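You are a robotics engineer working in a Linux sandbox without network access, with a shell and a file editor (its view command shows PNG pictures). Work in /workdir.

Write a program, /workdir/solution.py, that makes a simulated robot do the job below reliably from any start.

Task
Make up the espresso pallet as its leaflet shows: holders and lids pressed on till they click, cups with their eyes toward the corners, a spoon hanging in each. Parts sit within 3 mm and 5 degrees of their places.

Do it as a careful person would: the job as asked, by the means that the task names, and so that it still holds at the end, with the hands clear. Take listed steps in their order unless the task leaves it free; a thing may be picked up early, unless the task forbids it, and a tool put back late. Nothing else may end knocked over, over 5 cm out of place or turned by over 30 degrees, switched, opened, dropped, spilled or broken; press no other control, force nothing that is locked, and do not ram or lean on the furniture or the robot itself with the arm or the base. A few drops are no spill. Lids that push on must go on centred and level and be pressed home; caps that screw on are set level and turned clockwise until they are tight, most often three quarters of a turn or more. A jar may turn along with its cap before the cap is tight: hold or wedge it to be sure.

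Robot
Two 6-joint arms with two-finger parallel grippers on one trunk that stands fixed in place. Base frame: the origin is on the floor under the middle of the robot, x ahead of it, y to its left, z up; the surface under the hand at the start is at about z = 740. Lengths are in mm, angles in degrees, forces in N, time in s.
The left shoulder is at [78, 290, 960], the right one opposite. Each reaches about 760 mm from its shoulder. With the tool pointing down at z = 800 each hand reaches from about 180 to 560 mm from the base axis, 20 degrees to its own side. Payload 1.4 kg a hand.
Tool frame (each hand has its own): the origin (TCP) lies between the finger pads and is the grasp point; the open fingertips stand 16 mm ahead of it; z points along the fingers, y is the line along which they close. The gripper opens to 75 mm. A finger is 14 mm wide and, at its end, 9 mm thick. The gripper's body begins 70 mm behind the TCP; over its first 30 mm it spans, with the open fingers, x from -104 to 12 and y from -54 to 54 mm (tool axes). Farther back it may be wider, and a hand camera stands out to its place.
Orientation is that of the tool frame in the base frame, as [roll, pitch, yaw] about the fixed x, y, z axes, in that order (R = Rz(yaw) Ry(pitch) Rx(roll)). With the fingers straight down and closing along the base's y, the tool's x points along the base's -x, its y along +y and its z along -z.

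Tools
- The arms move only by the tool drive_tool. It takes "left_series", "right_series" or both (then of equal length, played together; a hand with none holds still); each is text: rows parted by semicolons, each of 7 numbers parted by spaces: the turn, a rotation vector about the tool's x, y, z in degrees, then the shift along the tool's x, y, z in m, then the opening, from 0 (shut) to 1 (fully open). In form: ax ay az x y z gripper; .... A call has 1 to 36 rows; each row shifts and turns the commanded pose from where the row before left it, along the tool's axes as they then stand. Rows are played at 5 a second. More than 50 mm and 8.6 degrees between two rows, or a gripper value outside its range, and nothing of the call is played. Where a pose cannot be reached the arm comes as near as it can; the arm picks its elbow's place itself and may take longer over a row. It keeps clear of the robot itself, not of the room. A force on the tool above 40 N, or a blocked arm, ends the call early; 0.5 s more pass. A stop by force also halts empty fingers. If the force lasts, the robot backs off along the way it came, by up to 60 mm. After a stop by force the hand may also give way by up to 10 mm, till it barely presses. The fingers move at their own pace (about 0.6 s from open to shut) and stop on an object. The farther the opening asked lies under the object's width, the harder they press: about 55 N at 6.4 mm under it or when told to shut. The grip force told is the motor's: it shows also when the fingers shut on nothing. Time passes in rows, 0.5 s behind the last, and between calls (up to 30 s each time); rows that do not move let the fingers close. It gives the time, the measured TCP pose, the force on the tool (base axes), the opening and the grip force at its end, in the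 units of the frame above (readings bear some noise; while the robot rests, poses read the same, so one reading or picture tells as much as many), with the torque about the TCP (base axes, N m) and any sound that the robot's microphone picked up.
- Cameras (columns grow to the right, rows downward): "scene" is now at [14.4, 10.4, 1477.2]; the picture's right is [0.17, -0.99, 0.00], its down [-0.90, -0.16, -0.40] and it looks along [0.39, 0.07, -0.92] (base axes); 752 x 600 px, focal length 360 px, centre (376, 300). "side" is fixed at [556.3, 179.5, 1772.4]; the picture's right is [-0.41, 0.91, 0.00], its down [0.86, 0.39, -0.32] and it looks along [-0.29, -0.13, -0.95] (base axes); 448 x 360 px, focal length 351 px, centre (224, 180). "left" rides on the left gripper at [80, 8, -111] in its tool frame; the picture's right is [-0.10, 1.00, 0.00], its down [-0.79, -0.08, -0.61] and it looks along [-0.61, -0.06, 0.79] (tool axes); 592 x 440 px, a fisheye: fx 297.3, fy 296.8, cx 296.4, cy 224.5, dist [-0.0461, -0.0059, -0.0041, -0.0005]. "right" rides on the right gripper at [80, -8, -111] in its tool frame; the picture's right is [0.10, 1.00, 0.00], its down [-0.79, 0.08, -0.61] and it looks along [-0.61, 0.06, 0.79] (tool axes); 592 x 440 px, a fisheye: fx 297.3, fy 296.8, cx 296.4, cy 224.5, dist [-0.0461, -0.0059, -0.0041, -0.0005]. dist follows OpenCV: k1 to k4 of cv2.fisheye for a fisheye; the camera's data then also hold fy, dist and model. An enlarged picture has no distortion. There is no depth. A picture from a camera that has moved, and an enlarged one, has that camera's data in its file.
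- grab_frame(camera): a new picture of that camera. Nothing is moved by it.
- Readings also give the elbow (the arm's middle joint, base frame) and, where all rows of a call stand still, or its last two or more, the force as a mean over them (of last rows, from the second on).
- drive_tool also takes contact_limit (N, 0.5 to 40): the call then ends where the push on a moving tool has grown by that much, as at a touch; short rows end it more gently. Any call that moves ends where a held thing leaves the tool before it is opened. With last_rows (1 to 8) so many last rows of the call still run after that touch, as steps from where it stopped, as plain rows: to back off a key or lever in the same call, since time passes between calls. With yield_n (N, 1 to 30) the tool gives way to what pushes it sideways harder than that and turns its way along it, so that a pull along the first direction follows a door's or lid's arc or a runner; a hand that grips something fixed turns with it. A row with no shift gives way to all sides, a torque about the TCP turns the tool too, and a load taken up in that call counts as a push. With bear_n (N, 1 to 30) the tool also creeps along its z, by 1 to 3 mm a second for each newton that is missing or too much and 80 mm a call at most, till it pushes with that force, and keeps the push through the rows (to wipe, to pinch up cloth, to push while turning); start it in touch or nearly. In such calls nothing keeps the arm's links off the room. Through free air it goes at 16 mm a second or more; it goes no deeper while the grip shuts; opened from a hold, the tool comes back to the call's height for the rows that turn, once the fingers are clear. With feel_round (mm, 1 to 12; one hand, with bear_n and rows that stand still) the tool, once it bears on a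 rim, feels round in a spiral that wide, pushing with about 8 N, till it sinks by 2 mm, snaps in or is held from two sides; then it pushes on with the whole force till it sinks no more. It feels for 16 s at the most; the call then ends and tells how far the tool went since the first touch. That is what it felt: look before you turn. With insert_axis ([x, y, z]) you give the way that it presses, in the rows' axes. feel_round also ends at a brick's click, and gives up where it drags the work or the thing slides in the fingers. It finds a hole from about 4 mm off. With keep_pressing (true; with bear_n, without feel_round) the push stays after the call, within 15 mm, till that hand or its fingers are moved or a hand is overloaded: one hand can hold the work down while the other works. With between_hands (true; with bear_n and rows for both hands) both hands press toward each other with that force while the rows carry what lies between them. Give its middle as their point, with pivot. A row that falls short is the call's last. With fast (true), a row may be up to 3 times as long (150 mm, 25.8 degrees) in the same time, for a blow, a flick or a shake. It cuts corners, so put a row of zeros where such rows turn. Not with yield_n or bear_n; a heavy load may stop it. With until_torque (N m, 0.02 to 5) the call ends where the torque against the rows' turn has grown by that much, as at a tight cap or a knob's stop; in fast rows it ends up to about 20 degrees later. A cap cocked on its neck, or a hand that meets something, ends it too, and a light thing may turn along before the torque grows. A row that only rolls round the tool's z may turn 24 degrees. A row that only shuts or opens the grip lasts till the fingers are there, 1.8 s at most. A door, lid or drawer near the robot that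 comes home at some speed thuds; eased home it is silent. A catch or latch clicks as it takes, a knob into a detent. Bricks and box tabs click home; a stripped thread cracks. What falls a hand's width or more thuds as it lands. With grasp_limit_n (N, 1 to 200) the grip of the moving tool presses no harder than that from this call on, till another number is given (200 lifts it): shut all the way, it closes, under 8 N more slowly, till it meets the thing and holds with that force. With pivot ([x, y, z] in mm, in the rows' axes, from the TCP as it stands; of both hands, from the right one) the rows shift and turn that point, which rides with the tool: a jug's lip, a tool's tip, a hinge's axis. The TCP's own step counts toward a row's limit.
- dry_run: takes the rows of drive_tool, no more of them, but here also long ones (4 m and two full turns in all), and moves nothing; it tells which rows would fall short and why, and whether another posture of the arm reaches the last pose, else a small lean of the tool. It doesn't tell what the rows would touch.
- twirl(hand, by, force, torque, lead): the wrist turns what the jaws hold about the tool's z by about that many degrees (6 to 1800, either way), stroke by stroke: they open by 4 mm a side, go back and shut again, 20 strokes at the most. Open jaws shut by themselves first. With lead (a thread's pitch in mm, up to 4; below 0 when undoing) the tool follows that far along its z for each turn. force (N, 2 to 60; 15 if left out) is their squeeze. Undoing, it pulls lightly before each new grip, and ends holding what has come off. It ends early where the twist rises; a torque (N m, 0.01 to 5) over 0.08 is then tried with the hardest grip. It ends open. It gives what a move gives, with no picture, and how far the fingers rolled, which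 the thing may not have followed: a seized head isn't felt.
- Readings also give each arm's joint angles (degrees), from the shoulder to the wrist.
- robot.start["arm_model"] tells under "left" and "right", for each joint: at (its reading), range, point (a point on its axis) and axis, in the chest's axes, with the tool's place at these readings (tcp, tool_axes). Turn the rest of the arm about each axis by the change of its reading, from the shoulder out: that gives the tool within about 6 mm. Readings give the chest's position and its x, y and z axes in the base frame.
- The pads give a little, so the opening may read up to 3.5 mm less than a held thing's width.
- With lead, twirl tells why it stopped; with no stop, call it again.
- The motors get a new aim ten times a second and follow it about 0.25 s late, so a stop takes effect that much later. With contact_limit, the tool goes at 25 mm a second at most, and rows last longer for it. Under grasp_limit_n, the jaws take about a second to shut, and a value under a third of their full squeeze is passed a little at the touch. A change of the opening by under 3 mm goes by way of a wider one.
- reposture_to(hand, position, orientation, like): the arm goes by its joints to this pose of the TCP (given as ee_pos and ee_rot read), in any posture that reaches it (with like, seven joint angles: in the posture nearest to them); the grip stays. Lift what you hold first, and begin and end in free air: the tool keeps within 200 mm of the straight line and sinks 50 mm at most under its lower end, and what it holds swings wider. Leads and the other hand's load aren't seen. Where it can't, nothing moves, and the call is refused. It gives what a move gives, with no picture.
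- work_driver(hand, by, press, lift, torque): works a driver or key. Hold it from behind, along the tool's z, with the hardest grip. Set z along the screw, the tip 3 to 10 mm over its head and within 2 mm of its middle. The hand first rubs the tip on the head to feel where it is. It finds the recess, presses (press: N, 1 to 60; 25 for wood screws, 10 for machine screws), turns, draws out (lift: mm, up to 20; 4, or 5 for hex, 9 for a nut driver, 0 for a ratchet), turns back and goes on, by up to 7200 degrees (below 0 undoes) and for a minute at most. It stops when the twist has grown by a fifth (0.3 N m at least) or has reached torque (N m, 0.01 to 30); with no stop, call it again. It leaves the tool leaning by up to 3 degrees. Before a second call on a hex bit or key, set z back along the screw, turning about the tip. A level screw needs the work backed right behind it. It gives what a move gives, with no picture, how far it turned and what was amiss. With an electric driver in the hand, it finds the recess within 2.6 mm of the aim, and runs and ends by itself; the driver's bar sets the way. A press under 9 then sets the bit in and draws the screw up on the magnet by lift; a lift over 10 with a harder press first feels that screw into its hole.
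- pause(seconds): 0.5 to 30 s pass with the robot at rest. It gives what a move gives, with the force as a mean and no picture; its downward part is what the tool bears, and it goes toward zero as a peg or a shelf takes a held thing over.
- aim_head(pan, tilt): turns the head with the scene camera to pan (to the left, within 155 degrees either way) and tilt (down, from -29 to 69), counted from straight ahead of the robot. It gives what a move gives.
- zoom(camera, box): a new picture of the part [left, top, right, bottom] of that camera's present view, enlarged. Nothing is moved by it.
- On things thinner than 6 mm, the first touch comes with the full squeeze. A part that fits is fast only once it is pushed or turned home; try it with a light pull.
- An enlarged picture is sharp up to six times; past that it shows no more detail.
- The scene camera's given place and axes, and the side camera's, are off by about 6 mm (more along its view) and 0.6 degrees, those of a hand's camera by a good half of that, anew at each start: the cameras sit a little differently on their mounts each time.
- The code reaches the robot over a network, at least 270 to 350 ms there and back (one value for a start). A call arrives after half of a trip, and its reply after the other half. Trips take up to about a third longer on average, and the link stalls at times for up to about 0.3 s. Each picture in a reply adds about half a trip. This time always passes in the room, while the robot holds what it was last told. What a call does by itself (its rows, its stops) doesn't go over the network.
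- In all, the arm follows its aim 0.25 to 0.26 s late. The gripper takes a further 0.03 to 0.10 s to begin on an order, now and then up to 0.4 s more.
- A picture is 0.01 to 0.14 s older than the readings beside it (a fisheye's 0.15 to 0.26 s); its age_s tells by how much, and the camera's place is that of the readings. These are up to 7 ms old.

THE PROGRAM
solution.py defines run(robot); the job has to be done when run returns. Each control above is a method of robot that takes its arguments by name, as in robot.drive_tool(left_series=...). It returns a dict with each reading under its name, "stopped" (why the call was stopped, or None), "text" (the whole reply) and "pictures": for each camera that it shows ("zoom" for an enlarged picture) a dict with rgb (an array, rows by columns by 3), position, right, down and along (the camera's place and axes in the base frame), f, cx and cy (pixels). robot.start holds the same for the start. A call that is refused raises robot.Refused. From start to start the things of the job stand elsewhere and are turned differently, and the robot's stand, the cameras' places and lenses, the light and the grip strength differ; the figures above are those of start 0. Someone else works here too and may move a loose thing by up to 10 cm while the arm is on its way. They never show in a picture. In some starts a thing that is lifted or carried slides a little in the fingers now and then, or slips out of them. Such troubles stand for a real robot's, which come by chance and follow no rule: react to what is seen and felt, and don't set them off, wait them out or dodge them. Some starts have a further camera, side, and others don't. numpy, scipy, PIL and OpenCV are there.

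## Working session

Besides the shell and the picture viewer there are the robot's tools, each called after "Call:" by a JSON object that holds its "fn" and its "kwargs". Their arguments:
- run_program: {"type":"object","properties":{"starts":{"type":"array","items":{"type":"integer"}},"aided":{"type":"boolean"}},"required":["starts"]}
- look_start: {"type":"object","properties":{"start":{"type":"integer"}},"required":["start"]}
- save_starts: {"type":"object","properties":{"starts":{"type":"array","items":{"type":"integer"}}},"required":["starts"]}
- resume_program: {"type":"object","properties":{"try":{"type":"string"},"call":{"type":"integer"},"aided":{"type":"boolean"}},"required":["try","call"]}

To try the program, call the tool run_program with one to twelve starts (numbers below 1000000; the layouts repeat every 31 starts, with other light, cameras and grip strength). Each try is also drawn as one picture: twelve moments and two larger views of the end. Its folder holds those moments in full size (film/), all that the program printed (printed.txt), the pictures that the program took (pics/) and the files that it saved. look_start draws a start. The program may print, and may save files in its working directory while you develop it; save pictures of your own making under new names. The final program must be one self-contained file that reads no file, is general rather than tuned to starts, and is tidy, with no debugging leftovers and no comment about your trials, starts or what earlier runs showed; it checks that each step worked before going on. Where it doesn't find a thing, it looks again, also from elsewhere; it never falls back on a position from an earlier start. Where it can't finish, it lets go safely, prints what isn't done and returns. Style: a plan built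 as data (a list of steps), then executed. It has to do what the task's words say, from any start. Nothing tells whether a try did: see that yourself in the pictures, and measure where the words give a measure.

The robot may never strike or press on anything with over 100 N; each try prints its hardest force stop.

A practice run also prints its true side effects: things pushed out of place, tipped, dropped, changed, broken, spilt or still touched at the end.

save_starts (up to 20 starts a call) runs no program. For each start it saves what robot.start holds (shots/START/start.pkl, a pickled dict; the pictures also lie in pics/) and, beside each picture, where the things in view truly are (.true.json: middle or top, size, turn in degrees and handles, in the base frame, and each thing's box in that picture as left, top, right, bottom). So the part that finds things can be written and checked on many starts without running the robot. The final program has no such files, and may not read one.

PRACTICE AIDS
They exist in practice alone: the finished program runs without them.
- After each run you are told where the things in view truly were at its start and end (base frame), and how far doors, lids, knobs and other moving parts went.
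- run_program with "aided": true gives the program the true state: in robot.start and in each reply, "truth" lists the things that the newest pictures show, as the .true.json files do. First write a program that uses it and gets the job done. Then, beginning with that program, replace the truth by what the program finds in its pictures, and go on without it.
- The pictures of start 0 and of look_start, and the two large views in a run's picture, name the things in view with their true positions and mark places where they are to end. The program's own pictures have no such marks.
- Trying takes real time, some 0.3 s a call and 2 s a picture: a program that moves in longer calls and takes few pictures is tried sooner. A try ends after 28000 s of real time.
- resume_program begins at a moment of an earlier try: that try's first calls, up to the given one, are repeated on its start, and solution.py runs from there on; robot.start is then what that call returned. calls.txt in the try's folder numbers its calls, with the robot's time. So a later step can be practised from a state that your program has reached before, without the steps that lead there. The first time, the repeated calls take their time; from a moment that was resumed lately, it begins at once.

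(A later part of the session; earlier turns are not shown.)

```bash
cd /workdir; cat src/d_arm.py src/e_find.py
```

```text
# ---------------------------------------------------------------- the arms

SIDES = {'left': 1, 'right': -1}
SHOULDER = np.array([60.0, 300.0, 960.0])
UPPER_ARM, FOREARM, BEND, WRIST = 264.0, 252.24, 13.76, 74.0
WRIST_TO_TCP = np.array([44.2, 0.0, 166.3])
JOINT_RANGES = np.array([[-148, 173], [-88, 118], [BEND + 9, 175], [-88, 88], [2, 178], [-118, 118]])
ERROR_SIZES = np.array([1.5, 1.5, 1.5, 3, 3, 3, 12, 10, 4, 0.4, 0.4, 0.4])
VIEW_NOISE = np.array([1.2, 1.2, 1.2, 0.3, 0.3, 0.3])
DOWN = np.diag([-1.0, 1.0, -1.0, 1.0])
CAMERA_AT = np.array([80.0, 0.0, -111.0])
FULL_OPENING = 75.0
TIP = 17.5                          # how far the fingers reach beyond the TCP
FINGER = [(16, -4.5, 6.5, 2.6), (2, -16.2, 7.3, 4.4), (-15, -27.2, 8.7, 6.8),
          (-40, -44, 9.5, 16.6), (-72, -80, 11, 24)]            # z, least x, most x, thickness
PALM = Solid(box((-104, 12), (-58, 58), (-105, -68)))


def finger_pieces(side):
    rings = [box((x0, x1), (-0.4 * side, (t - 0.4) * side), (z,)) for z, x0, x1, t in FINGER]
    return [Solid(np.r_[a, b], 'dark' if a[0, 2] > -20 else None, 'finger', 1.5)
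            for a, b in zip(rings, rings[1:])]


FINGERS = {side: finger_pieces(side) for side in (1, -1)}
FINGER_SKIN = np.vstack([
    box(np.linspace(min(-7, np.interp(-z, [-16, 15, 72], [-4.5, -30, -85])), 7 + (16 - z) / 18, 6),
        (0, np.interp(-z, [-16, 15, 72], [8, 9, 22])), (z,))
    for z in (*np.arange(TIP, -7, -3.5), *np.arange(-7, -72, -7.0))])
HAND_SKIN = np.vstack([
    box(np.linspace(-104, 12, 9), np.linspace(-56, 56, 9), (-70, -100)),
    lathe([(45, z) for z in range(-120, -260, -25)], -44, 0, 14),
    CAMERA_AT + box((-20, 0, 20), (-26, -9, 9, 26), (-25, -5, 15)),
    box((25, 45), (-15, 15), (-115, -140))])


def hand_model(opening):
    return [(solid, shift(y=side * opening / 2)) for side in FINGERS for solid in FINGERS[side]] \
        + placed([PALM])


def hand_skin(opening):
    """Points all over the hand, in the tool's frame."""
    finger = FINGER_SKIN + [0, opening / 2, 0]
    return np.vstack([finger, finger * [1, -1, 1], HAND_SKIN])


def hand_pose(point, heading=0.0, pitch=0.0):
    """Fingers down, the camera looking toward `heading`; `pitch` points the fingers ahead."""
    return standing(*point, heading) @ turn(1, -pitch) @ DOWN


def heading_of(tool):
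    return bearing(tool[:3, 1]) - 90


def forward(side, q):
    return (standing(*SHOULDER * [1, side, 1], -side * q[0]) @ shift(x=20) @ turn(1, q[1])
            @ shift(z=UPPER_ARM) @ turn(1, q[2] - BEND) @ shift(z=FOREARM) @ turn(1, q[3] + BEND)
            @ shift(z=WRIST) @ turn(0, side * (90 - q[4])) @ turn(2, -side * q[5])
            @ shift(*WRIST_TO_TCP))


def inverse(side, pose):
    """The joint angles for a pose of the tool; the elbow is straight where it is too far."""
    x, y, z = pose[:3, 3] - pose[:3, :3] @ WRIST_TO_TCP - SHOULDER * [1, side, 1]
    swing = math.atan2(y, x)
    ahead = math.cos(swing) * pose[0, :3] + math.sin(swing) * pose[1, :3]
    aside = math.cos(swing) * pose[1, :3] - math.sin(swing) * pose[0, :3]
    dip = math.atan2(ahead[2], pose[2, 2]) % (2 * math.pi)
    out, up = math.hypot(x, y) - 20 - WRIST * math.sin(dip), z - WRIST * math.cos(dip)
    cosine = (out ** 2 + up ** 2 - UPPER_ARM ** 2 - FOREARM ** 2) / (2 * UPPER_ARM * FOREARM)
    elbow = math.acos(max(-1, min(1, cosine)))
    shoulder = math.atan2(out, up) - math.atan2(FOREARM * math.sin(elbow),
                                                UPPER_ARM + FOREARM * math.cos(elbow))
    return np.degrees([-side * swing, shoulder, elbow, dip - shoulder - elbow,
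                       side * math.asin(max(-1, min(1, aside[2]))),
                       -side * math.atan2(aside[0], aside[1])]) + [0, 0, BEND, -BEND, 90, 0]


def joint_room(q):
    return np.minimum(q - JOINT_RANGES[:, 0], JOINT_RANGES[:, 1] - q).min()


def body_room(side, pose):
    """How far the hand and wrist keep from the board and from the arm's own foot."""
    balls = apply(pose, [(0, 0, 0), (-44, 0, -85), (-44, 0, -154)])
    board = np.hypot(*np.maximum(balls[:, [0, 2]] - BOARD_EDGE, 0).T) - [20, 90, 115]
    foot = balls - SHOULDER * [1, side, 1]
    foot[:, 2] = np.maximum(foot[:, 2], 0)
    return min(board.min(), (norm(foot, axis=1) - [50, 140, 170]).min())


class Arm:
    """One arm. Poses are true ones: the readings are put right by what calibration found."""

    def __init__(self, robot, name):
        self.robot, self.name, self.side = robot, name, SIDES[name]
        self.errors = np.zeros(12)          # joint offsets, shift of the base, turn of the camera
        self.heard = ''
        self.take(robot.start)
        self.aim = self.read
        self.trail = SAME                   # from the reading to the aim, in free air
        self.opening = self.width
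        self.lens = Picture(robot.start['pictures'][name])
        self.given_mount = inv(self.read) @ self.lens.pose
        self.mount_shift = np.zeros(3)
        self.views = []                     # pairs of a reading and the camera's true pose
        self.load = None

    def take(self, reply):
        roll, pitch, yaw = reply[self.name + '_ee_rot']
        self.read = standing(*reply[self.name + '_ee_pos'], yaw) @ turn(1, pitch) @ turn(0, roll)
        self.width = reply[self.name + '_grip_width']
        self.push = reply[self.name + '_ft_force'][2]
        self.elbow = np.array(reply[self.name + '_elbow'])
        self.listen(reply)

    def listen(self, reply):
        self.heard += ' '.join(re.findall(r'heard: .*', reply.get('text', '')))

    def corrected(self, read, errors):
        nominal = inverse(self.side, read)
        return (shift(*errors[6:9]) @ forward(self.side, nominal + errors[:6])
                @ inv(forward(self.side, nominal)) @ read)

    def mount(self, errors):
        """The camera in the tool's frame; it is turned about the fingertips, which it sees."""
        return (shift(z=8) @ from_twist([0, 0, 0, *errors[9:]]) @ shift(z=-8)
                @ shift(*self.mount_shift) @ self.given_mount)

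    @property
    def pose(self):
        return self.corrected(self.read, self.errors)

    @property
    def heading(self):
        return heading_of(self.pose)

    def joints(self, pose):
        return inverse(self.side, shift(*-self.errors[6:9]) @ pose) - self.errors[:6]

    def as_read(self, pose):
        guess = forward(self.side, self.joints(pose))
        return guess @ inv(self.corrected(guess, self.errors)) @ pose

    def pose_of(self, q):
        return shift(*self.errors[6:9]) @ forward(self.side, q + self.errors[:6])

    def room(self, pose):
        """Degrees left to the nearest end of a joint; below 0 the pose is out of reach."""
        q = self.joints(pose)
        return min(joint_room(q), q[2] + self.errors[2] - JOINT_RANGES[2, 0])

    def body_room(self, pose):
        return body_room(self.side, forward(self.side, self.joints(pose)))

    def nearest(self, pose):
        """Joint angles well within their ranges that come near the pose."""
        return np.clip(self.joints(pose), JOINT_RANGES[:, 0] + 4, JOINT_RANGES[:, 1] - 4)

    def swing(self, start, end):
        """Poses on the way that the joints take from one pose to another."""
        a, b = self.nearest(start), self.nearest(end)
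        return [self.pose_of(q) for q in np.linspace(a, b, 2 + int(abs(b - a).max() / 4))]

    def reaches(self, pose):
        """Asks the robot whether its own body is in the way of that pose."""
        ahead = hand_pose((400, 200 * self.side, 950))
        aims = [self.as_read(p) for p in self.swing(self.pose, ahead)[::6] + [ahead]
                + self.swing(ahead, pose)[::6] + [pose]]
        rows = self.series(aims, 1000, 180)
        text = self.robot.dry_run(**{self.name + '_series': ';'.join(rows)})['text']
        return not re.search(rf'short: row [\d, ]*\b{len(rows)} ', text)

    def series(self, aims, mm, degrees):
        """The rows that lead through the aims."""
        rows, last = [], self.aim
        for aim in aims:
            whole, start = to_twist(inv(last) @ aim), last
            count = max(1, math.ceil(max(norm(whole[:3]) / mm, norm(whole[3:]) / degrees)))
            for i in range(1, count + 1):
                then = between(start, aim, i / count)
                step, last = to_twist(inv(last) @ then), then
                numbers = [*step[3:], *step[:3] / 1000, min(1, self.opening / FULL_OPENING)]
                rows.append(' '.join(f'{number:.6f}' for number in numbers))
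        return rows

    def drive(self, aims, mm=45.0, degrees=8.0, **options):
        """Plays a motion. Returns why it ended early, or None."""
        rows, start = self.series(aims, mm, degrees), self.aim
        self.aim = aims[-1]
        for i in range(0, len(rows), 36):
            try:
                reply = self.robot.drive_tool(**{self.name + '_series': ';'.join(rows[i:i + 36])}, **options)
            except self.robot.Refused as refusal:
                self.aim = self.read
                raise Trouble(f'a motion was refused: {refusal}') from refusal
            self.take(reply)
            reason = reply['stopped'] or ('out of reach' in reply['text'] and 'out of reach')
            if reason and "row's line" in reason:
                line = (self.aim - start)[:3, 3]
                self.aim = between(start, self.aim, (self.read - start)[:3, 3] @ line / (line @ line))
            elif reason:
                self.aim = self.read
            if reason:
                return reason
        return None

    def go(self, aims, mm=45.0, degrees=8.0):
        """Goes through free air, comes to rest, and notes how far the soft joints trail."""
        near = norm(to_twist(inv(self.aim) @ aims[-1])) < 45
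        reason = self.drive(aims + aims[-1:], mm, degrees)
        if reason:
            raise Trouble(f'the {self.name} arm was stopped: {reason}')
        self.trail = between(self.trail, inv(self.read) @ self.aim, 0.5 if near else 1)

    def follow(self, poses):
        self.go([self.as_read(pose) for pose in poses])
        if norm(to_twist(self.trail)) > 8:
            self.aim, self.trail = self.read, SAME
        self.settle(poses[-1], 5, tries=1)

    def aim_for(self, pose):
        return self.as_read(pose) @ self.trail

    def step_to(self, pose):
        self.go([self.aim_for(pose)], 11, 4)

    def lift(self, height):
        self.step_to(raised(self.pose, height))

    def settle(self, pose, within, tries=2):
        """Goes to a pose near by, unless it is there."""
        for _ in range(tries):
            miss = to_twist(inv(self.pose) @ pose)
            if max(norm(miss[:3]), norm(miss[3:])) > within:
                self.step_to(pose)

    def wait(self):
        self.take(self.robot.pause(seconds=0.5))

    def grip(self, force=200):
        self.opening = 0
        self.drive([self.aim], grasp_limit_n=force)

    def open(self, opening):
        self.opening = opening
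        self.drive([self.aim])

    def hiders(self):
        """The hand, as it stands in the camera's way."""
        return moved(hand_model(self.width), self.pose)

    def limbs(self):
        """The whole arm, roughly, as it stands in the head's way."""
        joints = [SHOULDER * [1, self.side, 1], self.elbow, *apply(self.pose, [-WRIST_TO_TCP, (0, 0, -50)])]
        cube = box(*[(-75, 75)] * 3)
        return placed([Solid(np.r_[a + cube, b + cube]) for a, b in zip(joints, joints[1:])])

    def holds(self):
        """Whether the fingers are as far apart as on what they should hold."""
        return self.load is not None and -6 < self.width - self.load.kind.width < 4

    def find_fingers(self, picture):
        """Learns where the camera sits, from the open fingers in its picture."""
        picture.pose = self.mount(self.errors)
        fit = picture.fit(hand_model(self.width), np.eye(4), (4, 4, 4, 0.01, 0.01, 0.01), reach=6)
        picture.pose = self.pose @ inv(fit.pose) @ picture.pose
        return self.mount_shift - fit.pose[:3, 3], fit.score

    def calibrate(self, camera):
        """Takes in one more true pose of the camera, and finds the errors that suit them all."""
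        self.views.append((self.read, camera))

        def misses(errors):
            mount = self.mount(errors)
            return np.concatenate([errors / ERROR_SIZES] + [
                to_twist(inv(self.corrected(read, errors)) @ seen @ inv(mount)) / VIEW_NOISE
                for read, seen in self.views])

        self.errors = least_squares(misses, self.errors, loss='soft_l1', f_scale=2, max_nfev=15).x

    def look(self, points=None, size=0.0):
        """A picture of the hand's camera: all of it, or enlarged round the points."""
        self.lens.pose = self.pose @ self.mount(self.errors)
        frame = None if points is None else frame_round(self.lens, points, size)
        if frame and frame[2] - frame[0] < 400:
            reply, name = self.robot.zoom(camera=self.name, box=frame), 'zoom'
        else:
            reply, name = self.robot.grab_frame(camera=self.name), self.name
        self.listen(reply)
        picture = Picture(reply['pictures'][name])
        self.read = picture.pose @ inv(self.given_mount)
        picture.pose = self.pose @ self.mount(self.errors)
        return picture


def frame_round(picture, points, size):
    """The square of the picture that shows the points with `size` mm to spare."""
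    points = np.atleast_2d(points)
    pixels = picture.project(points)
    half = np.ptp(pixels, axis=0).max() / 2 + size * picture.scale_at(points.mean(0))
    half = np.clip(half, 50, picture.size.min() / 2)
    middle = np.clip((pixels.min(0) + pixels.max(0)) / 2, half, picture.size - half)
    return [int(value) for value in (*(middle - half), *(middle + half))]


# ---------------------------------------------------------------- finding things in pictures

def grid(reach, step):
    ticks = np.arange(-round(reach / step), round(reach / step) + 1) * step
    return box(ticks, ticks, (0,))


def best_shift(picture, model, guesses, reach, hiders=(), axes=np.eye(3)):
    """Of the guesses, each shifted by up to `reach` along two axes, the one that fits best."""
    step = max(1.0, reach / 12)
    offsets = grid(reach, step) @ axes
    gap = max(1.5, 0.8 * step * picture.scale_at(guesses[0][:3, 3]))
    scores = np.array([picture.scan(model, guess, offsets, hiders, gap) for guess in guesses])
    i, j = np.unravel_index(np.argmax(scores - 0.02 * norm(offsets, axis=1) / reach), scores.shape)
    return Fit(shift(*offsets[j]) @ guesses[i], scores[i, j])


def turns_of(pose, angles):
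    return [pose @ turn(2, angle) for angle in angles]


def leans(ahead, aside=(0,)):
    return [turn(0, a) @ turn(1, b) for a in aside for b in ahead]


def locate(picture, model, guess, frame, reach, doubt, hiders, variants=(SAME,)):
    """Fits a model that may be `reach` from the guess any way, and turned in `frame` as the variants are."""
    view = unit(frame[:3, 3] - picture.pose[:3, 3])
    depths = [shift(*depth * reach * view) for depth in ((0, -0.5, 0.5) if reach > 10 else (0,))]
    starts = [best_shift(picture, model, [depth @ frame @ variant @ inv(frame) @ guess for depth in depths],
                         reach, hiders, np.vstack([square_to(view), view])) for variant in variants]
    fits = sorted(starts, key=lambda fit: -fit.score)[:6]
    for width in (5, 2.5) if reach > 10 else (2.5 if len(variants) < 20 else 1.5,):
        fits = [picture.fit(model, fit.pose, doubt, hiders, width, fit.pose @ inv(guess) @ frame) for fit in fits]
    return max(fits, key=lambda fit: fit.matched / (fit.matched + 6) * fit.score)


def best_turn(picture, kind, pose, span, hiders=()):
    """The pose, turned by up to `span` to where the marks fit best."""
    gap = max(1.5, 0.8 * picture.scale_at(pose[:3, 3]))
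    return max(turns_of(pose, np.arange(-span, span + 1, 3.0)),
               key=lambda p: picture.scan(kind.marks_alone, p, np.zeros((1, 3)), hiders, gap)[0])


def fit_turn(picture, kind, pose, span, hiders):
    """The pose, turned just as the marks show; None where too little of them is to be seen."""
    near = best_turn(picture, kind, pose, span, hiders)
    fit = picture.fit(kind.marks_alone, near, (0.4, 0.4, 0.01, 0.01, 0.01, 4), hiders, 1.5, near)
    if fit.score < 0.55 or fit.matched < 24 or fit.spread[5] > 1.6:
        return None
    return pose @ turn(2, yaw_of(inv(pose) @ fit.pose))


def candidates(picture, model, yaws, spots, step):
    """Those of the spots, `step` apart, where the model may stand; best first."""
    spots = spots[picture.shows(picture.project(spots))]
    tiles = np.unique(spots // 200, axis=0, return_inverse=True)[1].ravel()
    found = []
    for tile in range(tiles.max(initial=-1) + 1):
        here = spots[tiles == tile]
        middle = here.mean(0)
        gap = max(1.5, 0.7 * step * picture.scale_at(middle))
        for yaw in yaws:
            scores = picture.scan(model, standing(*middle, yaw), here - middle, gap=gap, samples=44)
            found += [(scores[i], standing(*here[i], yaw)) for i in np.argsort(-scores)[:120]
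                      if scores[i] > 0.3]
    kept = []
    for _, pose in sorted(found, key=lambda item: -item[0]):
        if len(kept) < 16 and all(apart(pose, other) > 35 for other in kept):
            kept.append(pose)
    return kept


def fit_standing(picture, kind, model, guess, reach, hiders):
    """Fits a part that stands level, up to `reach` from the guess and turned any way."""
    fit = best_shift(picture, model, turns_of(guess, (0,) if kind.marks else (0, -2, 2, -4, 4)), reach, hiders)
    fit = picture.fit(model, fit.pose, (4, 4, 15, 0.01, 0.01, 0.01 if kind.marks else 4), hiders,
                      max(2.5, kind.radius / 25))
    if kind.marks and fit.score > 0.45:
        pose = best_turn(picture, kind, fit.pose, kind.period / 2, hiders)
        fit.pose = picture.fit(kind.whole, pose, (1, 1, 1, 0.01, 0.01, 3), hiders, 1.5).pose
    return fit


class Head:
    """The scene camera."""

    def __init__(self, robot):
        self.robot = robot
        self.lens = Picture(robot.start['pictures']['scene'])
        self.error = np.eye(4)

    def look(self, points=None, size=0.0):
        if points is None:
            data = self.robot.grab_frame(camera='scene')['pictures']['scene']
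        else:
            data = self.robot.zoom(camera='scene',
                                   box=frame_round(self.lens, points, size))['pictures']['zoom']
        picture = Picture(data)
        picture.pose = self.lens.pose = self.error @ picture.pose
        picture.blank(BOARD[0][0])
        return picture
```

```bash
cd /workdir; cat src/f_bench.py src/g_plan.py
```

```text
# ---------------------------------------------------------------- what is on the bench

def set_down(pose, height, eye=None):
    """The pose, brought to that height: along the line of sight from `eye`, or straight."""
    way = np.array([0, 0, 1.0]) if eye is None else pose[:3, 3] - eye
    return shift(*way * (height - pose[2, 3]) / way[2]) @ pose


class Bench:
    """All that is known of the things on the bench."""

    def __init__(self, robot):
        self.head = Head(robot)
        self.things = [Part(kind) for kind in (PLATE, HOLDER, CUP, LID, LEAFLET, RACK)
                       for _ in range(kind.count)]
        self.plate, rack = self.things[0], self.things[-1]
        self.things += [Part(SPOON, slot, rack) for slot in RACK_SLOTS]
        self.board = BOARD
        self.table = None           # planes round the space that is known to be over the table

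    @property
    def parts(self):
        """The things whose places are known."""
        return [part for part in self.things if not part.root.lost]

    @property
    def loose(self):
        return [part for part in self.parts if part.base is None and part.kind is not LEAFLET]

    def all_of(self, kind):
        return [part for part in self.parts if part.kind is kind]

    def obstacles(self, *but):
        return self.board + bulk_of(part for part in self.things if part not in but)

    def group_of(self, part):
        """The part and all that it carries."""
        return [part] + [member for other in self.things if other.base is part
                         for member in self.group_of(other)]

    def model_of(self, part, pieces):
        """The pieces of that name (see Kind) of the part and of all that it carries in a known way."""
        return [piece for member in self.group_of(part)
                if member is part or not (member.kind is SPOON and member.handled)
                for piece in moved(getattr(member.kind, pieces), inv(part.pose) @ member.pose)]

    def level(self):
        """Stands the things on the table again: a tilt or height seen last was the arm's own."""
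        for part in self.loose:
            part.pose = levelled(part.pose, part.kind.foot)

    def free_spots(self, part, step):
        """Places within the arms' reach where a lost part could stand."""
        kind = part.kind
        spots = grid(900, step) + [0, 0, kind.foot]
        spots = spots[spots[:, 0] > BOARD_EDGE[0]]
        if kind.count == 1 and part.offset is not SAME:
            spots = spots[norm(spots[:, :2] - part.pose[:2, 3], axis=1) < 150]
        if kind is PLATE:
            return spots[norm(spots[:, :2], axis=1) < 620]
        spots = spots[norm(spots[:, :2] - self.plate.pose[:2, 3], axis=1) < 560]
        return spots[gaps(spots + [0, 0, 5], bulk_of(self.parts)) > 12]

    def search(self, viewer, hiders=(), least=0.62):
        """Looks for all that is lost, with the head's camera or a hand's; `least` is the score it takes."""
        for kind in (PLATE, HOLDER, CUP, LID, LEAFLET, RACK):
            wanted = [part for part in self.things if part.kind is kind and part.lost]
            if wanted and (kind is PLATE or not self.plate.lost):
                self.search_for(wanted, viewer, list(hiders), least)

    def search_for(self, wanted, viewer, hiders, least):
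        """Looks for lost parts of one kind, and takes in what bears a close look."""
        kind = wanted[0].kind
        step, half = max(3.5, kind.radius / 24), min(kind.period / 2, 90)
        spots = self.free_spots(wanted[0], step)
        picture = viewer.look(spots[::50]) if kind in (PLATE, RACK) else viewer.look()
        yaws = [0] if kind.marks else yaw_of(wanted[0].pose) + np.arange(-half, half, 6.0)
        for guess in candidates(picture, self.model_of(wanted[0], 'rough'), yaws, spots, step):
            if not wanted or (kind is LEAFLET and not self.faces_plate(guess)):
                continue
            close = viewer.look(apply(guess, [0, 0, kind.middle]), kind.radius + 15)
            fit = fit_standing(close, kind, self.model_of(wanted[0], 'body'), guess, 2.5 * step,
                               self.board + bulk_of(self.parts) + hiders)
            if fit.score > least and fit.matched > 35 and apart(fit.pose, guess) < 6 * step:
                eye = close.pose[:3, 3]
                if kind is PLATE and viewer is self.head and self.table is None:
                    self.head.error = raised(self.head.error, kind.foot - fit.pose[2, 3])
                    eye = None
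                pose = set_down(fit.pose, kind.foot, eye)
                if kind.count == 1 or self.room_for(kind, pose, self.parts) > -8:
                    wanted.pop().rest(pose, None)

    @staticmethod
    def room_for(kind, pose, others):
        """How far a part at that pose would keep from the others."""
        return gaps(apply(pose, kind.skin), bulk_of(others)).min()

    def faces_plate(self, leaflet):
        x, y, _ = apply(inv(leaflet), self.plate.pose[:3, 3])
        inside = gaps(np.array([part.middle for part in self.parts]), moved(LEAFLET.bulk, leaflet)) < 0
        return x < -100 and abs(y) < 250 and not inside.any()

    def learn_table(self):
        """The table is taken to go as far as the things stand."""
        feet = [part.pose[:3, 3] for part in self.loose] + list(apply(self.plate.pose, PLATE.skin))
        self.table = ConvexHull(np.vstack([box((x,), (y,), (0, 1000)) for x, y, _ in feet])).equations

    def call_roll(self, viewer, hiders):
        """Marks as lost what should be in view but is not there. Returns whether all was there."""
        picture, before = viewer.look(), len(self.parts)
        for part in self.loose:
            model, hiding = self.model_of(part, 'body'), hiders + self.obstacles(*self.group_of(part))
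            whole = len(picture.outline(model, part.pose)[0])
            if (not picture.shows(picture.project(part.middle), 40)
                    or norm(part.middle - picture.pose[:3, 3]) > (1000 if viewer is self.head else 420)
                    or len(picture.outline(model, part.pose, hiding)[0]) < max(30, 0.6 * whole)):
                continue
            part.lost = not (self.shows(picture, part, model, hiding) or self.shows(
                viewer.look(part.middle, part.kind.radius + 30), part, model, hiding))
        return len(self.parts) == before

    @staticmethod
    def shows(picture, part, model, hiders):
        fit = locate(picture, model, part.pose, shift(*part.middle), 16, (5, 5, 5, 1, 1, 1), hiders)
        return fit.confirms(part.pose)


# ---------------------------------------------------------------- grasps and ways

HOVER = 36.0                        # the hand looks from this far over a grasp
PITCHES = (0, 8, -8, 16, -16, 24, -24, 31, 38, 45, 49, 53)
LOOKOUT = shift(x=-15, z=-115)      # the tool, from the middle of a thing that it looks over
LIFTS = {HOLDER: 30.0, CUP: 42.0, LID: 32.0, SPOON: 82.0}       # to come clear of a seat
DROPS = (-2, 8, 15, 22, 29)         # a spoon is let go bedded in its seat, or else this far over it
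SAFE = 20.0                         # kept from all things on the way


@functools.cache
def grasps_of(kind):
    """The tool's poses in a part's frame that hold it between the fingertips: (cost, pose)."""
    grasps = []
    for heading, pitch in itertools.product(range(0, 360, 180 if kind is SPOON else 15), PITCHES):
        cost, tool = abs(pitch - 4) / 14, hand_pose((0, 0, 0), heading, pitch)
        if kind is SPOON:
            grasps += [(cost, tool @ shift(aside, 0, -TIP - kind.tips)) for aside in (-2.5 - max(0, pitch) / 25, 2.5)]
        elif kind is not CUP or abs(wrap(heading, 180)) <= 45:
            grasps.append((cost + 3 * (kind is CUP and abs(wrap(heading)) < 90),
                           raised(tool, kind.tips) @ shift(-1 - 8 * math.sin(math.radians(pitch)), 0, -TIP)))
    return grasps


def opening_for(kind):
    return min(FULL_OPENING, kind.width + (9 if kind is SPOON else 18))


def loose_opening(kind):
    return kind.width + (6 if kind is SPOON else 10)


def nearby(solids, pose):
    return [(solid, at) for solid, at in solids
            if norm(apply(at, solid.middle)[:2] - pose[:2, 3]) < solid.radius + 260]


@dataclass
class Move:
    """One arm takes a part with this grasp, and sets it at `offset` on `base`."""
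    arm: Arm
    part: Part
    grasp: np.ndarray               # the tool in the part's frame
    base: Part
    offset: np.ndarray
    drop: float = 0.0               # how far over its seat it is let go
    cost: float = 0.0

    @property
    def goal(self):
        return self.offset if self.base is None else self.base.pose @ self.offset

    def tools(self):
        """Where the tool is to take the part, and where it is to leave it."""
        return self.part.pose @ self.grasp, raised(self.goal, self.drop) @ self.grasp


class Planner:
    """Chooses arms, grasps and ways that keep clear of the bench's things."""

    def __init__(self, bench, arms):
        self.bench, self.arms = bench, arms
        self.shunned = []           # (arm, tool pose, cost) where something did not work

    def strain(self, arm, tool, lift):
        """How awkward it is to hold the tool there and to lift it; inf where it cannot."""
        room = arm.room(tool)
        if room > 4:
            room = min(room, arm.room(raised(tool, lift)) + 2)
        body = arm.body_room(tool) if room > 4 else -np.inf
        if body < -8:
            return np.inf
        return 20 / room + max(0, 20 - body) / 8 + sum(
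            cost for other, pose, cost in self.shunned if other is arm and norm(to_twist(inv(pose) @ tool)) < 12)

    def squeeze(self, kind, tool, opening, solids):
        """How tight it is for the hand there; inf where it would touch something."""
        skin = np.r_[hand_skin(opening), hand_skin(kind.width)[:2 * len(FINGER_SKIN) * (kind is SPOON)]]
        points, near = apply(raised(tool, 0 if kind is SPOON else 5), skin), skin[:, 2] > -25
        gap = gaps(points, solids, 20.0)
        least = min(gap[near].min() + (1.7 if kind is SPOON else 0), gap[~near].min() - 5,
                    points[~near, 2].min() - TABLE - 5)
        return 8 / least if least > 2.5 else np.inf

    def grasps(self, kind, start, solids):
        """The ways to take a part that stands at `start`: (cost, arm, grasp), best first."""
        found = []
        solids = nearby(solids, start) + moved(kind.bulk[1:] if kind is CUP else [], start)
        for arm, (cost, grasp) in itertools.product(self.arms, grasps_of(kind)):
            cost += self.strain(arm, start @ grasp, max(HOVER, LIFTS[kind]))
            if cost < np.inf:
                cost += self.squeeze(kind, start @ grasp, opening_for(kind), solids)
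            if cost < np.inf:
                found.append((cost, arm, grasp))
        return sorted(found, key=lambda item: item[0])

    def best_move(self, part, grasps, base, offset, solids, limit=np.inf):
        """The best move of a part to a place with one of the grasps, or None."""
        kind, best = part.kind, None
        goal = offset if base is None else base.pose @ offset
        solids = nearby(solids, goal)
        for (first, arm, grasp), angle in itertools.product(grasps, range(0, 360, kind.period)):
            if first + 1 >= limit:
                break
            tool = goal @ turn(2, angle) @ grasp
            hidden = kind is SPOON and base in self.bench.all_of(CUP) and tool[:3, 1] @ goal[:3, 1] > 0
            cost = first + hidden + self.strain(arm, tool, LIFTS[kind])
            for drop in DROPS if kind is SPOON else (0,):
                total = cost + (6 + drop / 12 if drop > 0 else 0)
                if total + 0.5 < limit:
                    total += self.squeeze(kind, raised(tool, drop), loose_opening(kind), solids)
                    if total < limit:
                        limit, best = total, Move(arm, part, grasp, base, offset @ turn(2, angle), drop, total)
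        return best

    def best_shove(self, handles, motion):
        """The best move that takes one of the handles through a small level motion, or None."""
        moves = [Move(arm, handle, grasp, None, motion @ handle.pose, 0,
                      cost + self.strain(arm, motion @ handle.pose @ grasp, HOVER)) for handle in handles
                 for cost, arm, grasp in self.grasps(handle.kind, handle.pose, self.bench.obstacles(handle))]
        return min((move for move in moves if move.cost < np.inf), key=lambda move: move.cost, default=None)

    def plate_shift(self):
        """The shift that the plate needs for its cups' eyes to be clear of the robot's board, or None."""
        bench, plate = self.bench, self.bench.plate
        lack = BOARD_EDGE[0] + 50 - min((plate.pose @ corner @ EYE)[0, 3] for corner in CORNERS)
        others = [part for part in bench.parts if part.root is not plate]
        shifts = (turn(2, swing) @ shift(x=length) @ turn(2, -swing)
                  for length in np.arange(min(lack, 42), 12, -5) for swing in (0, 20, -20))
        return next((motion for motion in shifts if bench.room_for(PLATE, motion @ plate.pose, others) > 8), None)

    def clearings(self, part):
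        """Free places on the table, within easy reach."""
        bench = self.bench
        spots = grid(700, 25) + [0, 0, TABLE]
        spots = spots[(spots @ bench.table[:, :3].T + bench.table[:, 3]).max(1) < 0]
        room = gaps(spots + [0, 0, 12], bench.obstacles(part), 85.0)
        reach = np.hypot(spots[:, 0] - SHOULDER[0], abs(spots[:, 1]) - SHOULDER[1])
        awkward = abs(reach - 370) / 4 + abs(spots[:, 1]) / 20 - room
        chosen = []
        for i in np.argsort(awkward):
            if room[i] > part.kind.radius + 14 and spots[i, 0] > 260 and len(chosen) < 6 \
                    and all(norm(spots[i] - other) > 60 for other in chosen):
                chosen.append(spots[i])
        return chosen

    def rests(self, part):
        """Places where the part may be set down on its way: (base, offset)."""
        if part.kind is SPOON:
            slots = [(cup, EYE @ shift(z=HANG)) for cup in self.bench.all_of(CUP)]
            slots = [(rack, slot) for rack in self.bench.all_of(RACK) for slot in RACK_SLOTS] + slots
            return [(base, slot) for base, slot in slots
                    if all(apart(base.pose @ slot, spoon.pose) > 15 for spoon in self.bench.all_of(SPOON))]
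        return [(None, standing(*spot, yaw)) for spot in self.clearings(part)
                for yaw in np.arange(0, part.kind.period, 30)]

    def hardship(self, parts, goal, solids):
        """How hard it would be to bring the parts straight to the goal, all told."""
        moves = [self.best_move(part, self.grasps(part.kind, part.pose, solids), None, goal, solids)
                 for part in parts]
        return sum(move.cost if move else 100 for move in moves)

    def next_move(self, parts, base, offset):
        """The move that brings one of the parts to the place, or else nearer to it."""
        best, least, grasps = None, np.inf, {}
        for part in parts:
            solids = self.bench.obstacles(part)
            grasps[part] = self.grasps(part.kind, part.pose, solids)
            best = self.best_move(part, grasps[part], base, offset, solids, least) or best
            least = best.cost if best else least
        if least < 11 or (best and apart(best.part.pose, best.goal) < 15):
            return best
        part = min(parts, key=lambda p: grasps[p][0][0] if grasps[p] else np.inf)
        solids = self.bench.obstacles(part)
        for rest in self.rests(part):
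            move = self.best_move(part, grasps[part], *rest, solids, least - 6)
            onward = move and self.best_move(part, self.grasps(part.kind, move.goal, solids), base, offset,
                                             solids, least - move.cost - 3)
            if onward:
                best, least = move, move.cost + onward.cost + 3
            if least < 13:
                break
        return best

    def lookouts(self, arms, part, heading=None):
        """Poses high over the part, best first and each from another side: (arm, pose).

        They show a cup's eye; a spoon is seen aslant from outside, which shows its lean both ways.
        """
        cup = next((p for p in (part, part.base) if p and p.kind is CUP), None)
        hung = any(member.kind is SPOON for member in self.bench.group_of(part))
        solids, skin = nearby(self.bench.obstacles(), part.pose), hand_skin(FULL_OPENING)
        views, taken = [], []
        for arm, swing, pitch in itertools.product(arms, range(-180, 180, 15), (-10, 0, 12, 25, 40, 55)):
            facing = swing + (arm.heading if heading is None else heading)
            tool = hand_pose(part.middle, facing, pitch) @ LOOKOUT
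            tool = raised(tool, max(0, TABLE + 125 - tool[2, 3]))
            cost = abs(swing) / 70 + abs(pitch - 25 * hung) / 15 + min(apart(arm.pose, tool), 300) / 100
            if cup:
                behind = math.cos(math.radians(facing - yaw_of(cup.pose)))
                cost += max(14 * (behind + 0.6), -3 * (behind + 0.6)) if hung \
                    else max(0, behind - 0.2) * (4 + pitch / 6)
            views.append((cost + self.strain(arm, tool, 0), facing, arm, tool))
        for cost, facing, arm, tool in sorted(views, key=lambda view: view[0]):
            if cost < np.inf and all(abs(wrap(facing - other)) > 40 for other in taken) \
                    and gaps(apply(tool, skin), solids).min() > 12:
                taken.append(facing)
                yield arm, tool

    def overlook(self, arm, point, heading, pitch=0.0):
        """A pose well over all things that the arm can reach, as near as may be to the one asked for."""
        solids, skin = self.bench.obstacles(), hand_skin(FULL_OPENING)
        for lean, swing in sorted(itertools.product((0, -10, 10, 20, 30), (0, -25, 25, -50, 50)), key=norm):
            tool = standing(*point[:2], TABLE, heading + swing) @ turn(1, -lean) \
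                @ hand_pose((0, 0, point[2] - TABLE), 0, pitch)
            if self.strain(arm, tool, 0) < np.inf and gaps(apply(tool, skin), solids, 50.0).min() > 40:
                return tool
        return None

    def way(self, arm, goal):
        """Poses that lead up, across and down to the goal."""
        start, load = arm.pose, arm.load
        skin = hand_skin(max(arm.opening, arm.width))
        if load:
            skin = np.vstack([skin, apply(load.offset, load.kind.skin)])
        solids = self.bench.obstacles(load)

        def gap(pose):
            points = apply(pose, skin)
            return min(gaps(points, solids).min(), points[:, 2].min() - TABLE, arm.body_room(pose) + 5)

        ways = []
        for height in min(start[2, 3], goal[2, 3]) + np.array([0, 25, 50, 80, 110, 150, 190]):
            for inward in (0, 1):
                tops = [raised(pose, max(0, height - pose[2, 3])) for pose in (start, goal)]
                across = arm.swing(*tops)
                if inward:
                    middle = hand_pose((330, np.mean([top[1, 3] for top in tops]), height), -20 * arm.side)
                    across = arm.swing(tops[0], middle) + arm.swing(middle, tops[1])
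                least = min(gap(pose) for pose in across)
                up = [between(start, across[0], share) for share in (0.3, 0.6, 1)]
                down = [between(across[-1], goal, share) for share in (0.4, 0.7, 1)]
                for end, poses in ((start, up), (goal, down)):
                    tightest = min(gap(pose) for pose in poses)
                    if tightest < min(gap(end), SAFE) - 4:
                        least = min(least, tightest)
                ways.append((least, up + across + across[-1:] + down))
                if least >= SAFE:
                    return ways[-1][1]
        least, poses = max(ways, key=lambda item: item[0])
        if least < 4:
            raise Trouble(f'no clear way for the {arm.name} arm')
        return poses
```

```bash
cd /workdir; cat src/h_work.py
```

```text
# ---------------------------------------------------------------- seeing from close by

class Eyes:
    """Finds parts, standing or held, with a hand's camera."""

    def __init__(self, bench):
        self.bench = bench

    def take_bearings(self, arm, picture):
        """Finds where the camera is among the things, and so how far the arm's readings are off."""
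        eye = picture.pose[:3, 3]
        near = [part for part in self.bench.parts if part.kind in (PLATE, HOLDER, CUP, LID)
                and norm(part.middle - eye) < 420]
        if not near:
            return
        frame = shift(*picture.on_level(picture.centre - [0, 120], TABLE))
        model = [piece for part in near for piece in moved(part.kind.body, inv(frame) @ part.pose)]
        hiders = arm.hiders() + self.bench.board
        fit = best_shift(picture, model, turns_of(frame, (0, -3, 3, -6, 6)),
                         48 if len(arm.views) < 2 else 24, hiders)
        for reach in (14, 6):
            fit = picture.fit(model, fit.pose, (15, 15, 15, 4, 4, 4), hiders, reach)
        if fit.score > 0.5 and fit.matched > 100:
            arm.calibrate(frame @ inv(fit.pose) @ picture.pose)

    def sight(self, arm, part, reach, focus=None, afresh=False):
        """Finds a part anew, and before it what it stands on. Returns whether it was seen.

        With `afresh` it is not taken for granted that the part sits as it should.
        """
        kind, focus = part.kind, part.middle if focus is None else focus
        if part.base is None:
            size, tilt = (80, 1.5) if kind in (PLATE, RACK) else (kind.radius + reach + 4, 0.7)
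            turns = turns_of(SAME, (0, -3.5, 3.5) if kind is RACK and reach > 10 else (0,))
            part.lost = not self.refit(arm, part, arm.look(focus, size), shift(*focus), reach,
                                       (5, 5, 5, tilt, tilt, 2), afresh, turns)
            if part.lost:
                raise Trouble(f'the {kind.name} is not where it was')
            return True
        self.sight(arm, part.base, reach, focus)
        picture, give = arm.look(part.middle, kind.radius + 8), 2.0 if afresh else 0.2
        if kind is not SPOON:
            return self.refit(arm, part, picture, shift(*part.middle), 4, (2, 2, give, give, give, 2), afresh)
        mouth = shift(z=-HANG)
        if not afresh and self.refit(arm, part, picture, part.pose @ mouth, 1, (0.4, 0.7, 0.6, 0.7, 0.3, 1), False):
            return True
        part.offset = part.seat
        return self.refit(arm, part, picture, part.pose @ mouth, 3, (0.7, 0.7, 0.5, 2, 2, 4), True,
                          leans(np.arange(-7.5, 8, 2.5), range(-9, 10, 3)))

    def refit(self, arm, part, picture, frame, reach, doubt, afresh, variants=(SAME,)):
        """Fits the part, with all that it carries, to the picture. Returns whether it is there."""
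        kind, bench = part.kind, self.bench
        hiders = arm.hiders() + bench.obstacles(*bench.group_of(part))
        doubt = (*doubt[:5], 0.01) if kind.marks else doubt
        fit = locate(picture, bench.model_of(part, 'body'), part.pose, frame, reach, doubt, hiders, variants)
        if not fit.confirms(part.pose):
            return False
        pose = self.turned(picture, part, fit.pose, arm.hiders() + bench.obstacles(part), afresh)
        part.pose = picture.fit(bench.model_of(part, 'whole'), pose, np.minimum(doubt, 2), hiders, 1.5,
                                frame).pose
        return True

    @staticmethod
    def turned(picture, part, pose, hiders, afresh):
        """The pose, turned as the part's marks show, if they do."""
        for span in (12, part.kind.period / 2)[:1 + afresh] if part.kind.marks else ():
            found = fit_turn(picture, part.kind, pose, span, hiders)
            part.marks_seen = found is not None
            if part.marks_seen:
                return found
        return pose

    def stays(self, arm, part, focus):
        """Whether the part still stands where it did."""
        hiders = arm.hiders() + self.bench.obstacles(*self.bench.group_of(part))
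        return self.bench.shows(arm.look(focus, 80), part, self.bench.model_of(part, 'body'), hiders)

    def sight_load(self, arm, give=0.3):
        """Finds how the part lies in the fingers; `give` is how far off that may be, if it has not slid."""
        part, kind = arm.load, arm.load.kind
        if not arm.holds():
            raise Trouble(f'the {kind.name} has left the fingers')
        picture = arm.look(part.middle, kind.radius + 12)
        hiders = arm.hiders() + self.bench.obstacles(part)
        frame = standing(*apply(arm.pose, [0, 0, 10]), arm.heading)
        steady, free = give * np.array([1, 0.5, 1, 0.4, 1, 0.01]), (4, 1, 4, 2, 5, 0.01)
        fit = picture.fit(kind.body, part.pose, steady, hiders, 2.5, frame)
        other = fit if fit.score > 0.95 else locate(picture, kind.body, part.pose, frame, 10, free, hiders,
                                                    leans(range(-25, 26, 5)))
        slid = other.score > fit.score + 0.05 and other.matched > fit.matched
        fit = other if slid else fit
        if fit.score < 0.45 or fit.matched < 20:
            raise Trouble(f'the {kind.name} does not lie in the fingers as it should')
        pose = self.turned(picture, part, fit.pose, hiders, slid and kind is not CUP)
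        part.pose = picture.fit(kind.whole, pose, np.minimum(free if slid else steady, 2), hiders, 1.5,
                                frame).pose


# ---------------------------------------------------------------- picking up and setting down

CLEAR = {HOLDER: 9.0, CUP: 24.0, LID: 15.0, SPOON: 60.0}        # just over its seat's highest point
THREADED = 46.0                     # a spoon this far over its seat has its tip in the slot
NUDGES = ((0, 0), (0, 0), (-1.7, 0), (1.7, 0), (-3.2, 0), (3.2, 0))
TOUCH, PRESS = 7.0, 28.0            # N: for a touch, and the most for a snap


class Hands:
    """Moves the arms, and the parts with them."""

    def __init__(self, robot, bench):
        self.bench, self.eyes = bench, Eyes(bench)
        self.arms = [Arm(robot, name) for name in SIDES]
        self.planner = Planner(bench, self.arms)
        self.came_from = None       # where the held part was: (base, offset)
        self.surveyed = set()       # the parts that were checked since a hand last touched any

    def park(self, arm):
        aside = hand_pose((260, 470 * arm.side, 1000), 20 * arm.side)
        if apart(arm.pose, aside) > 40:
            arm.follow(self.planner.way(arm, aside))

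    def travel(self, arm, goal):
        for other in self.arms:
            if other is not arm:
                self.park(other)
        arm.follow(self.planner.way(arm, goal))

    def limbs(self):
        return [piece for arm in self.arms for piece in arm.limbs()]

    def calibrate(self, arm):
        """Looks at the bench from several sides to learn how far the arm's readings are off."""
        bench = self.bench
        middle = bench.plate.pose[:3, 3]
        own = np.mean([part.middle for part in bench.parts if part.kind in (HOLDER, CUP, LID)
                       and (part.middle[1] - middle[1]) * arm.side > 0] or [middle], 0)
        shifts = []
        for point, swing, pitch, height in ((middle, 0, 5, 930), (middle, 70, 5, 900), (own, 60, 10, 920),
                                            (own, 0, 30, 930), (own, -65, 0, 900), (middle, -70, -5, 900)):
            heading = bearing(point - SHOULDER * [1, arm.side, 1]) + swing
            point = np.r_[np.clip(point[0], 320, 460), point[1], height]
            view = self.planner.overlook(arm, point, heading, pitch)
            if view is None:
                continue
            self.travel(arm, view)
            picture = arm.look()
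            found, score = arm.find_fingers(picture)
            if score > 0.5:
                shifts.append(found)
                arm.mount_shift = np.median(shifts, 0)
            picture.pose = arm.pose @ arm.mount(arm.errors)
            self.eyes.take_bearings(arm, picture)
        if len(arm.views) < 3:
            raise Trouble(f'the {arm.name} camera does not show the bench as it should')

    def take_hold(self, move):
        """Brings the open hand round the part by sight, and shuts it. Returns how the part lies in it."""
        arm, part, kind = move.arm, move.part, move.part.kind
        arm.opening = opening_for(kind)
        self.surveyed.clear()
        self.travel(arm, raised(part.pose @ move.grasp, HOVER))
        for reach, height, within in ((12, 12, 2), (4, 0, 1.3)):
            if not self.eyes.sight(arm, part, reach) and height:
                raise Trouble(f'the {kind.name} is not to be seen')
            tool = part.pose @ move.grasp
            arm.settle(raised(tool, arm.pose[2, 3] - tool[2, 3]), 2.5, tries=1)
            arm.settle(raised(tool, height), within)
        arm.grip()
        if not -5 < arm.width - kind.width < 3:
            raise Trouble(f'the fingers missed the {kind.name}')
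        offset = inv(arm.pose) @ part.pose
        return shift(y=-offset[1, 3]) @ offset

    def pick(self, move):
        arm, part, kind, base = move.arm, move.part, move.part.kind, move.part.base
        offset = self.take_hold(move)
        self.came_from = base, part.seat if base else part.offset
        start, tool = part.pose, arm.pose
        part.base, part.offset, part.handled, arm.load = arm, offset, True, part
        arm.step_to(shift(*start[:3, 2] * LIFTS[kind]) @ tool)
        if base and not self.eyes.stays(arm, base, start[:3, 3]):
            arm.drive([arm.aim_for(tool)], 5, contact_limit=20)
            self.let_go(arm, start, base)
            raise Trouble(f'the {kind.name} does not come out of the {base.kind.name}')
        self.eyes.sight_load(arm, 1 if kind is SPOON else 3)

    def shove(self, move, motion):
        """Grips a part that is fast on another, and takes both through a small level motion."""
        arm, handle = move.arm, move.part
        offset = self.take_hold(move)
        end, arm.heard, handle.base.handled = motion @ handle.pose @ inv(offset), '', True
        arm.drive([arm.aim_for(end)], 3, 1.5)
        arm.settle(end, 1 if handle.kind is LID else 4)
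        handle.base.pose = motion @ handle.base.pose
        handle.fast = 'pop' not in arm.heard
        arm.drive([arm.aim_for(arm.pose)], 2)
        arm.open(loose_opening(handle.kind))
        arm.lift(HOVER)

    def line_up(self, move, nudge):
        """Brings the held part just over its place, by sight."""
        arm, part, kind = move.arm, move.part, move.part.kind
        foot = shift(z=-SPOON_TIP) if kind is SPOON else SAME
        for look in range(4):
            if not self.eyes.sight(arm, move.base, 4 if look else 14, move.goal[:3, 3]):
                raise Trouble(f'the {move.base.kind.name} is not as it was')
            self.eyes.sight_load(arm)
            self.check_room(move)
            over = move.goal @ shift(*nudge, CLEAR[kind])
            miss = to_twist(inv(over @ foot) @ part.pose @ foot)
            tool = over @ inv(part.offset)
            if miss[2] > 3:
                arm.settle(raised(tool, miss[2]), 2.5, tries=1)
            arm.step_to(raised(tool, 2 * (miss[2] > 8)))
            if arm.push > 2 * TOUCH:
                arm.lift(20)
                raise Trouble(f'the {kind.name} meets something over its place')
            if norm(miss[:2]) < 1.6 and abs(miss[2]) < 4.5 and norm(miss[3:]) < 1.3:
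                return

    def check_room(self, move):
        """Makes sure that the hand can still go down with the part, as that now lies in it."""
        arm, part = move.arm, move.part
        tool = raised(move.goal, move.drop) @ inv(part.offset)
        points = apply(tool, hand_skin(loose_opening(part.kind)))
        if arm.room(tool) < 0.5 or gaps(points, nearby(self.bench.obstacles(part), tool)).min() < -1.5:
            raise Trouble(f'the hand has no room with the {part.kind.name} lying so in it')

    def lower(self, move, end, step=2.0, force=TOUCH):
        """Lowers the part step by step till it bears, snaps or is `end` over its place. Returns its height.

        Only the upward force counts: that along a stretched arm is mostly the joints' friction.
        """
        arm, part = move.arm, move.part
        for _ in range(30):
            height = part.pose[2, 3] - move.goal[2, 3]
            if not arm.holds():
                raise Trouble(f'the {part.kind.name} has left the fingers')
            if 'snap' in arm.heard or height < end + 0.7 or arm.push > (force if height < 8.5 else TOUCH):
                break
            arm.drive([raised(arm.aim, -min(step, height - end))], 4)
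        if arm.push > TOUCH / 2:
            arm.drive([arm.aim_for(arm.pose)], 2)
        return height

    def touch_down(self, move, depth):
        """Goes down in one run, to `depth` under the part's place at the most, till something is felt."""
        arm = move.arm
        arm.drive([raised(arm.aim, move.goal[2, 3] - depth - move.part.pose[2, 3])], 3, contact_limit=TOUCH)

    def thread(self, move):
        """Feels a spoon's tip into its slot, looks whether it went in, and lowers it on."""
        arm, part, base = move.arm, move.part, move.base
        if self.lower(move, THREADED, 1.6) > THREADED + 2.5:
            return False
        before, held = base.offset, part.offset
        seen = self.eyes.sight(arm, base, 4, move.goal[:3, 3])
        if not seen or (base.kind is CUP and apart(before, base.offset) > 2.5):
            base.offset = before
            return False
        self.eyes.sight_load(arm)
        x, y, _ = apply(inv(move.goal) @ part.pose, [0, 0, -SPOON_TIP])
        if abs(x) > 5 or abs(y) > 5.5:
            return False
        part.offset = held
        if self.lower(move, max(move.drop + 1, 9), 8) > max(move.drop + 4, 20):
            return False
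        if move.drop < 0:
            self.bed(move)
        return True

    @staticmethod
    def bed(move):
        """Beds a spoon in its slot with a grip so light that it slides; one that falls the last bit leans."""
        arm, tool = move.arm, move.goal @ inv(move.part.offset)
        arm.step_to(raised(tool, 4))
        arm.grip(force=1)
        arm.wait()
        arm.drive([arm.aim_for(raised(tool, move.drop))], 2.5)

    def seat(self, move):
        """Takes the part down into its place. Returns whether it went home."""
        arm, kind = move.arm, move.part.kind
        arm.heard = ''
        if kind is SPOON:
            return self.thread(move)
        self.touch_down(move, 5)
        if kind is CUP:
            return self.lower(move, 1) < 5
        self.lower(move, -5, force=PRESS)
        return 'snap' in arm.heard

    def set_down(self, move):
        arm, part, kind = move.arm, move.part, move.part.kind
        self.travel(arm, raised(move.goal, LIFTS[kind]) @ inv(part.offset))
        if move.base is None:
            self.eyes.sight_load(arm)
            arm.settle(raised(move.goal, 20) @ inv(part.offset), 2)
            arm.heard = ''
            self.touch_down(move, 15)
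            self.lower(move, -15)
            return self.let_go(arm, levelled(part.pose, TABLE), None)
        for nudge in NUDGES if kind is SPOON else [(0, 0)] * 3:
            self.line_up(move, nudge)
            if self.seat(move):
                self.let_go(arm, move.goal, move.base)
                part.seat, part.fast = move.offset, arm.heard.rfind('snap') > arm.heard.rfind('pop')
                return None
            arm.lift(move.goal[2, 3] + CLEAR[kind] + 3 - part.pose[2, 3])
        raise Trouble(f'the {kind.name} does not go home')

    def let_go(self, arm, pose, base):
        part, arm.load = arm.load, None
        arm.open(loose_opening(part.kind))
        part.rest(pose, base)
        arm.lift(HOVER)

    def put_away(self, arm):
        """Tries to set the held part down properly: where it came from, or at another free place."""
        part, solids = arm.load, self.bench.obstacles(arm.load)
        moves = (self.planner.best_move(part, [(0, arm, inv(part.offset))], *place, solids)
                 for place in [self.came_from] + self.planner.rests(part))
        for move in itertools.islice(filter(None, moves), 3):
            try:
                self.set_down(move)
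            except Trouble:
                arm.wait()
            if not arm.holds():
                return

    def lay_down(self, arm):
        """Leaves whatever the hand holds on a free place of the table, however it lies in the fingers."""
        part = arm.load
        lowest = apply(arm.pose, np.r_[hand_skin(arm.width), apply(part.offset, part.kind.skin)])[:, 2].min()
        tools = [standing(*spot, yaw) @ shift(*-part.middle[:2], -lowest) @ arm.pose
                 for spot in self.planner.clearings(part) for yaw in range(0, 360, 30)]
        self.travel(arm, raised(min(tools, key=lambda tool: self.planner.strain(arm, tool, 30), default=arm.pose), 30))
        arm.drive([raised(arm.aim, -50)], 3, contact_limit=TOUCH)
        self.let_go(arm, levelled(part.pose, TABLE), None)
        part.lost = True

    def empty(self, arm):
        """Gets the hand free and clear, whatever it was about."""
        arm.wait()
        part = arm.load
        if arm.holds():
            self.put_away(arm)
        if arm.holds():
            self.lay_down(arm)
        elif arm.load:
            arm.load = None
            part.rest(levelled(part.pose, TABLE), None)
            part.lost = True
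        if arm.opening == 0:
            arm.open(min(FULL_OPENING, arm.width + 10))
        self.park(arm)
```

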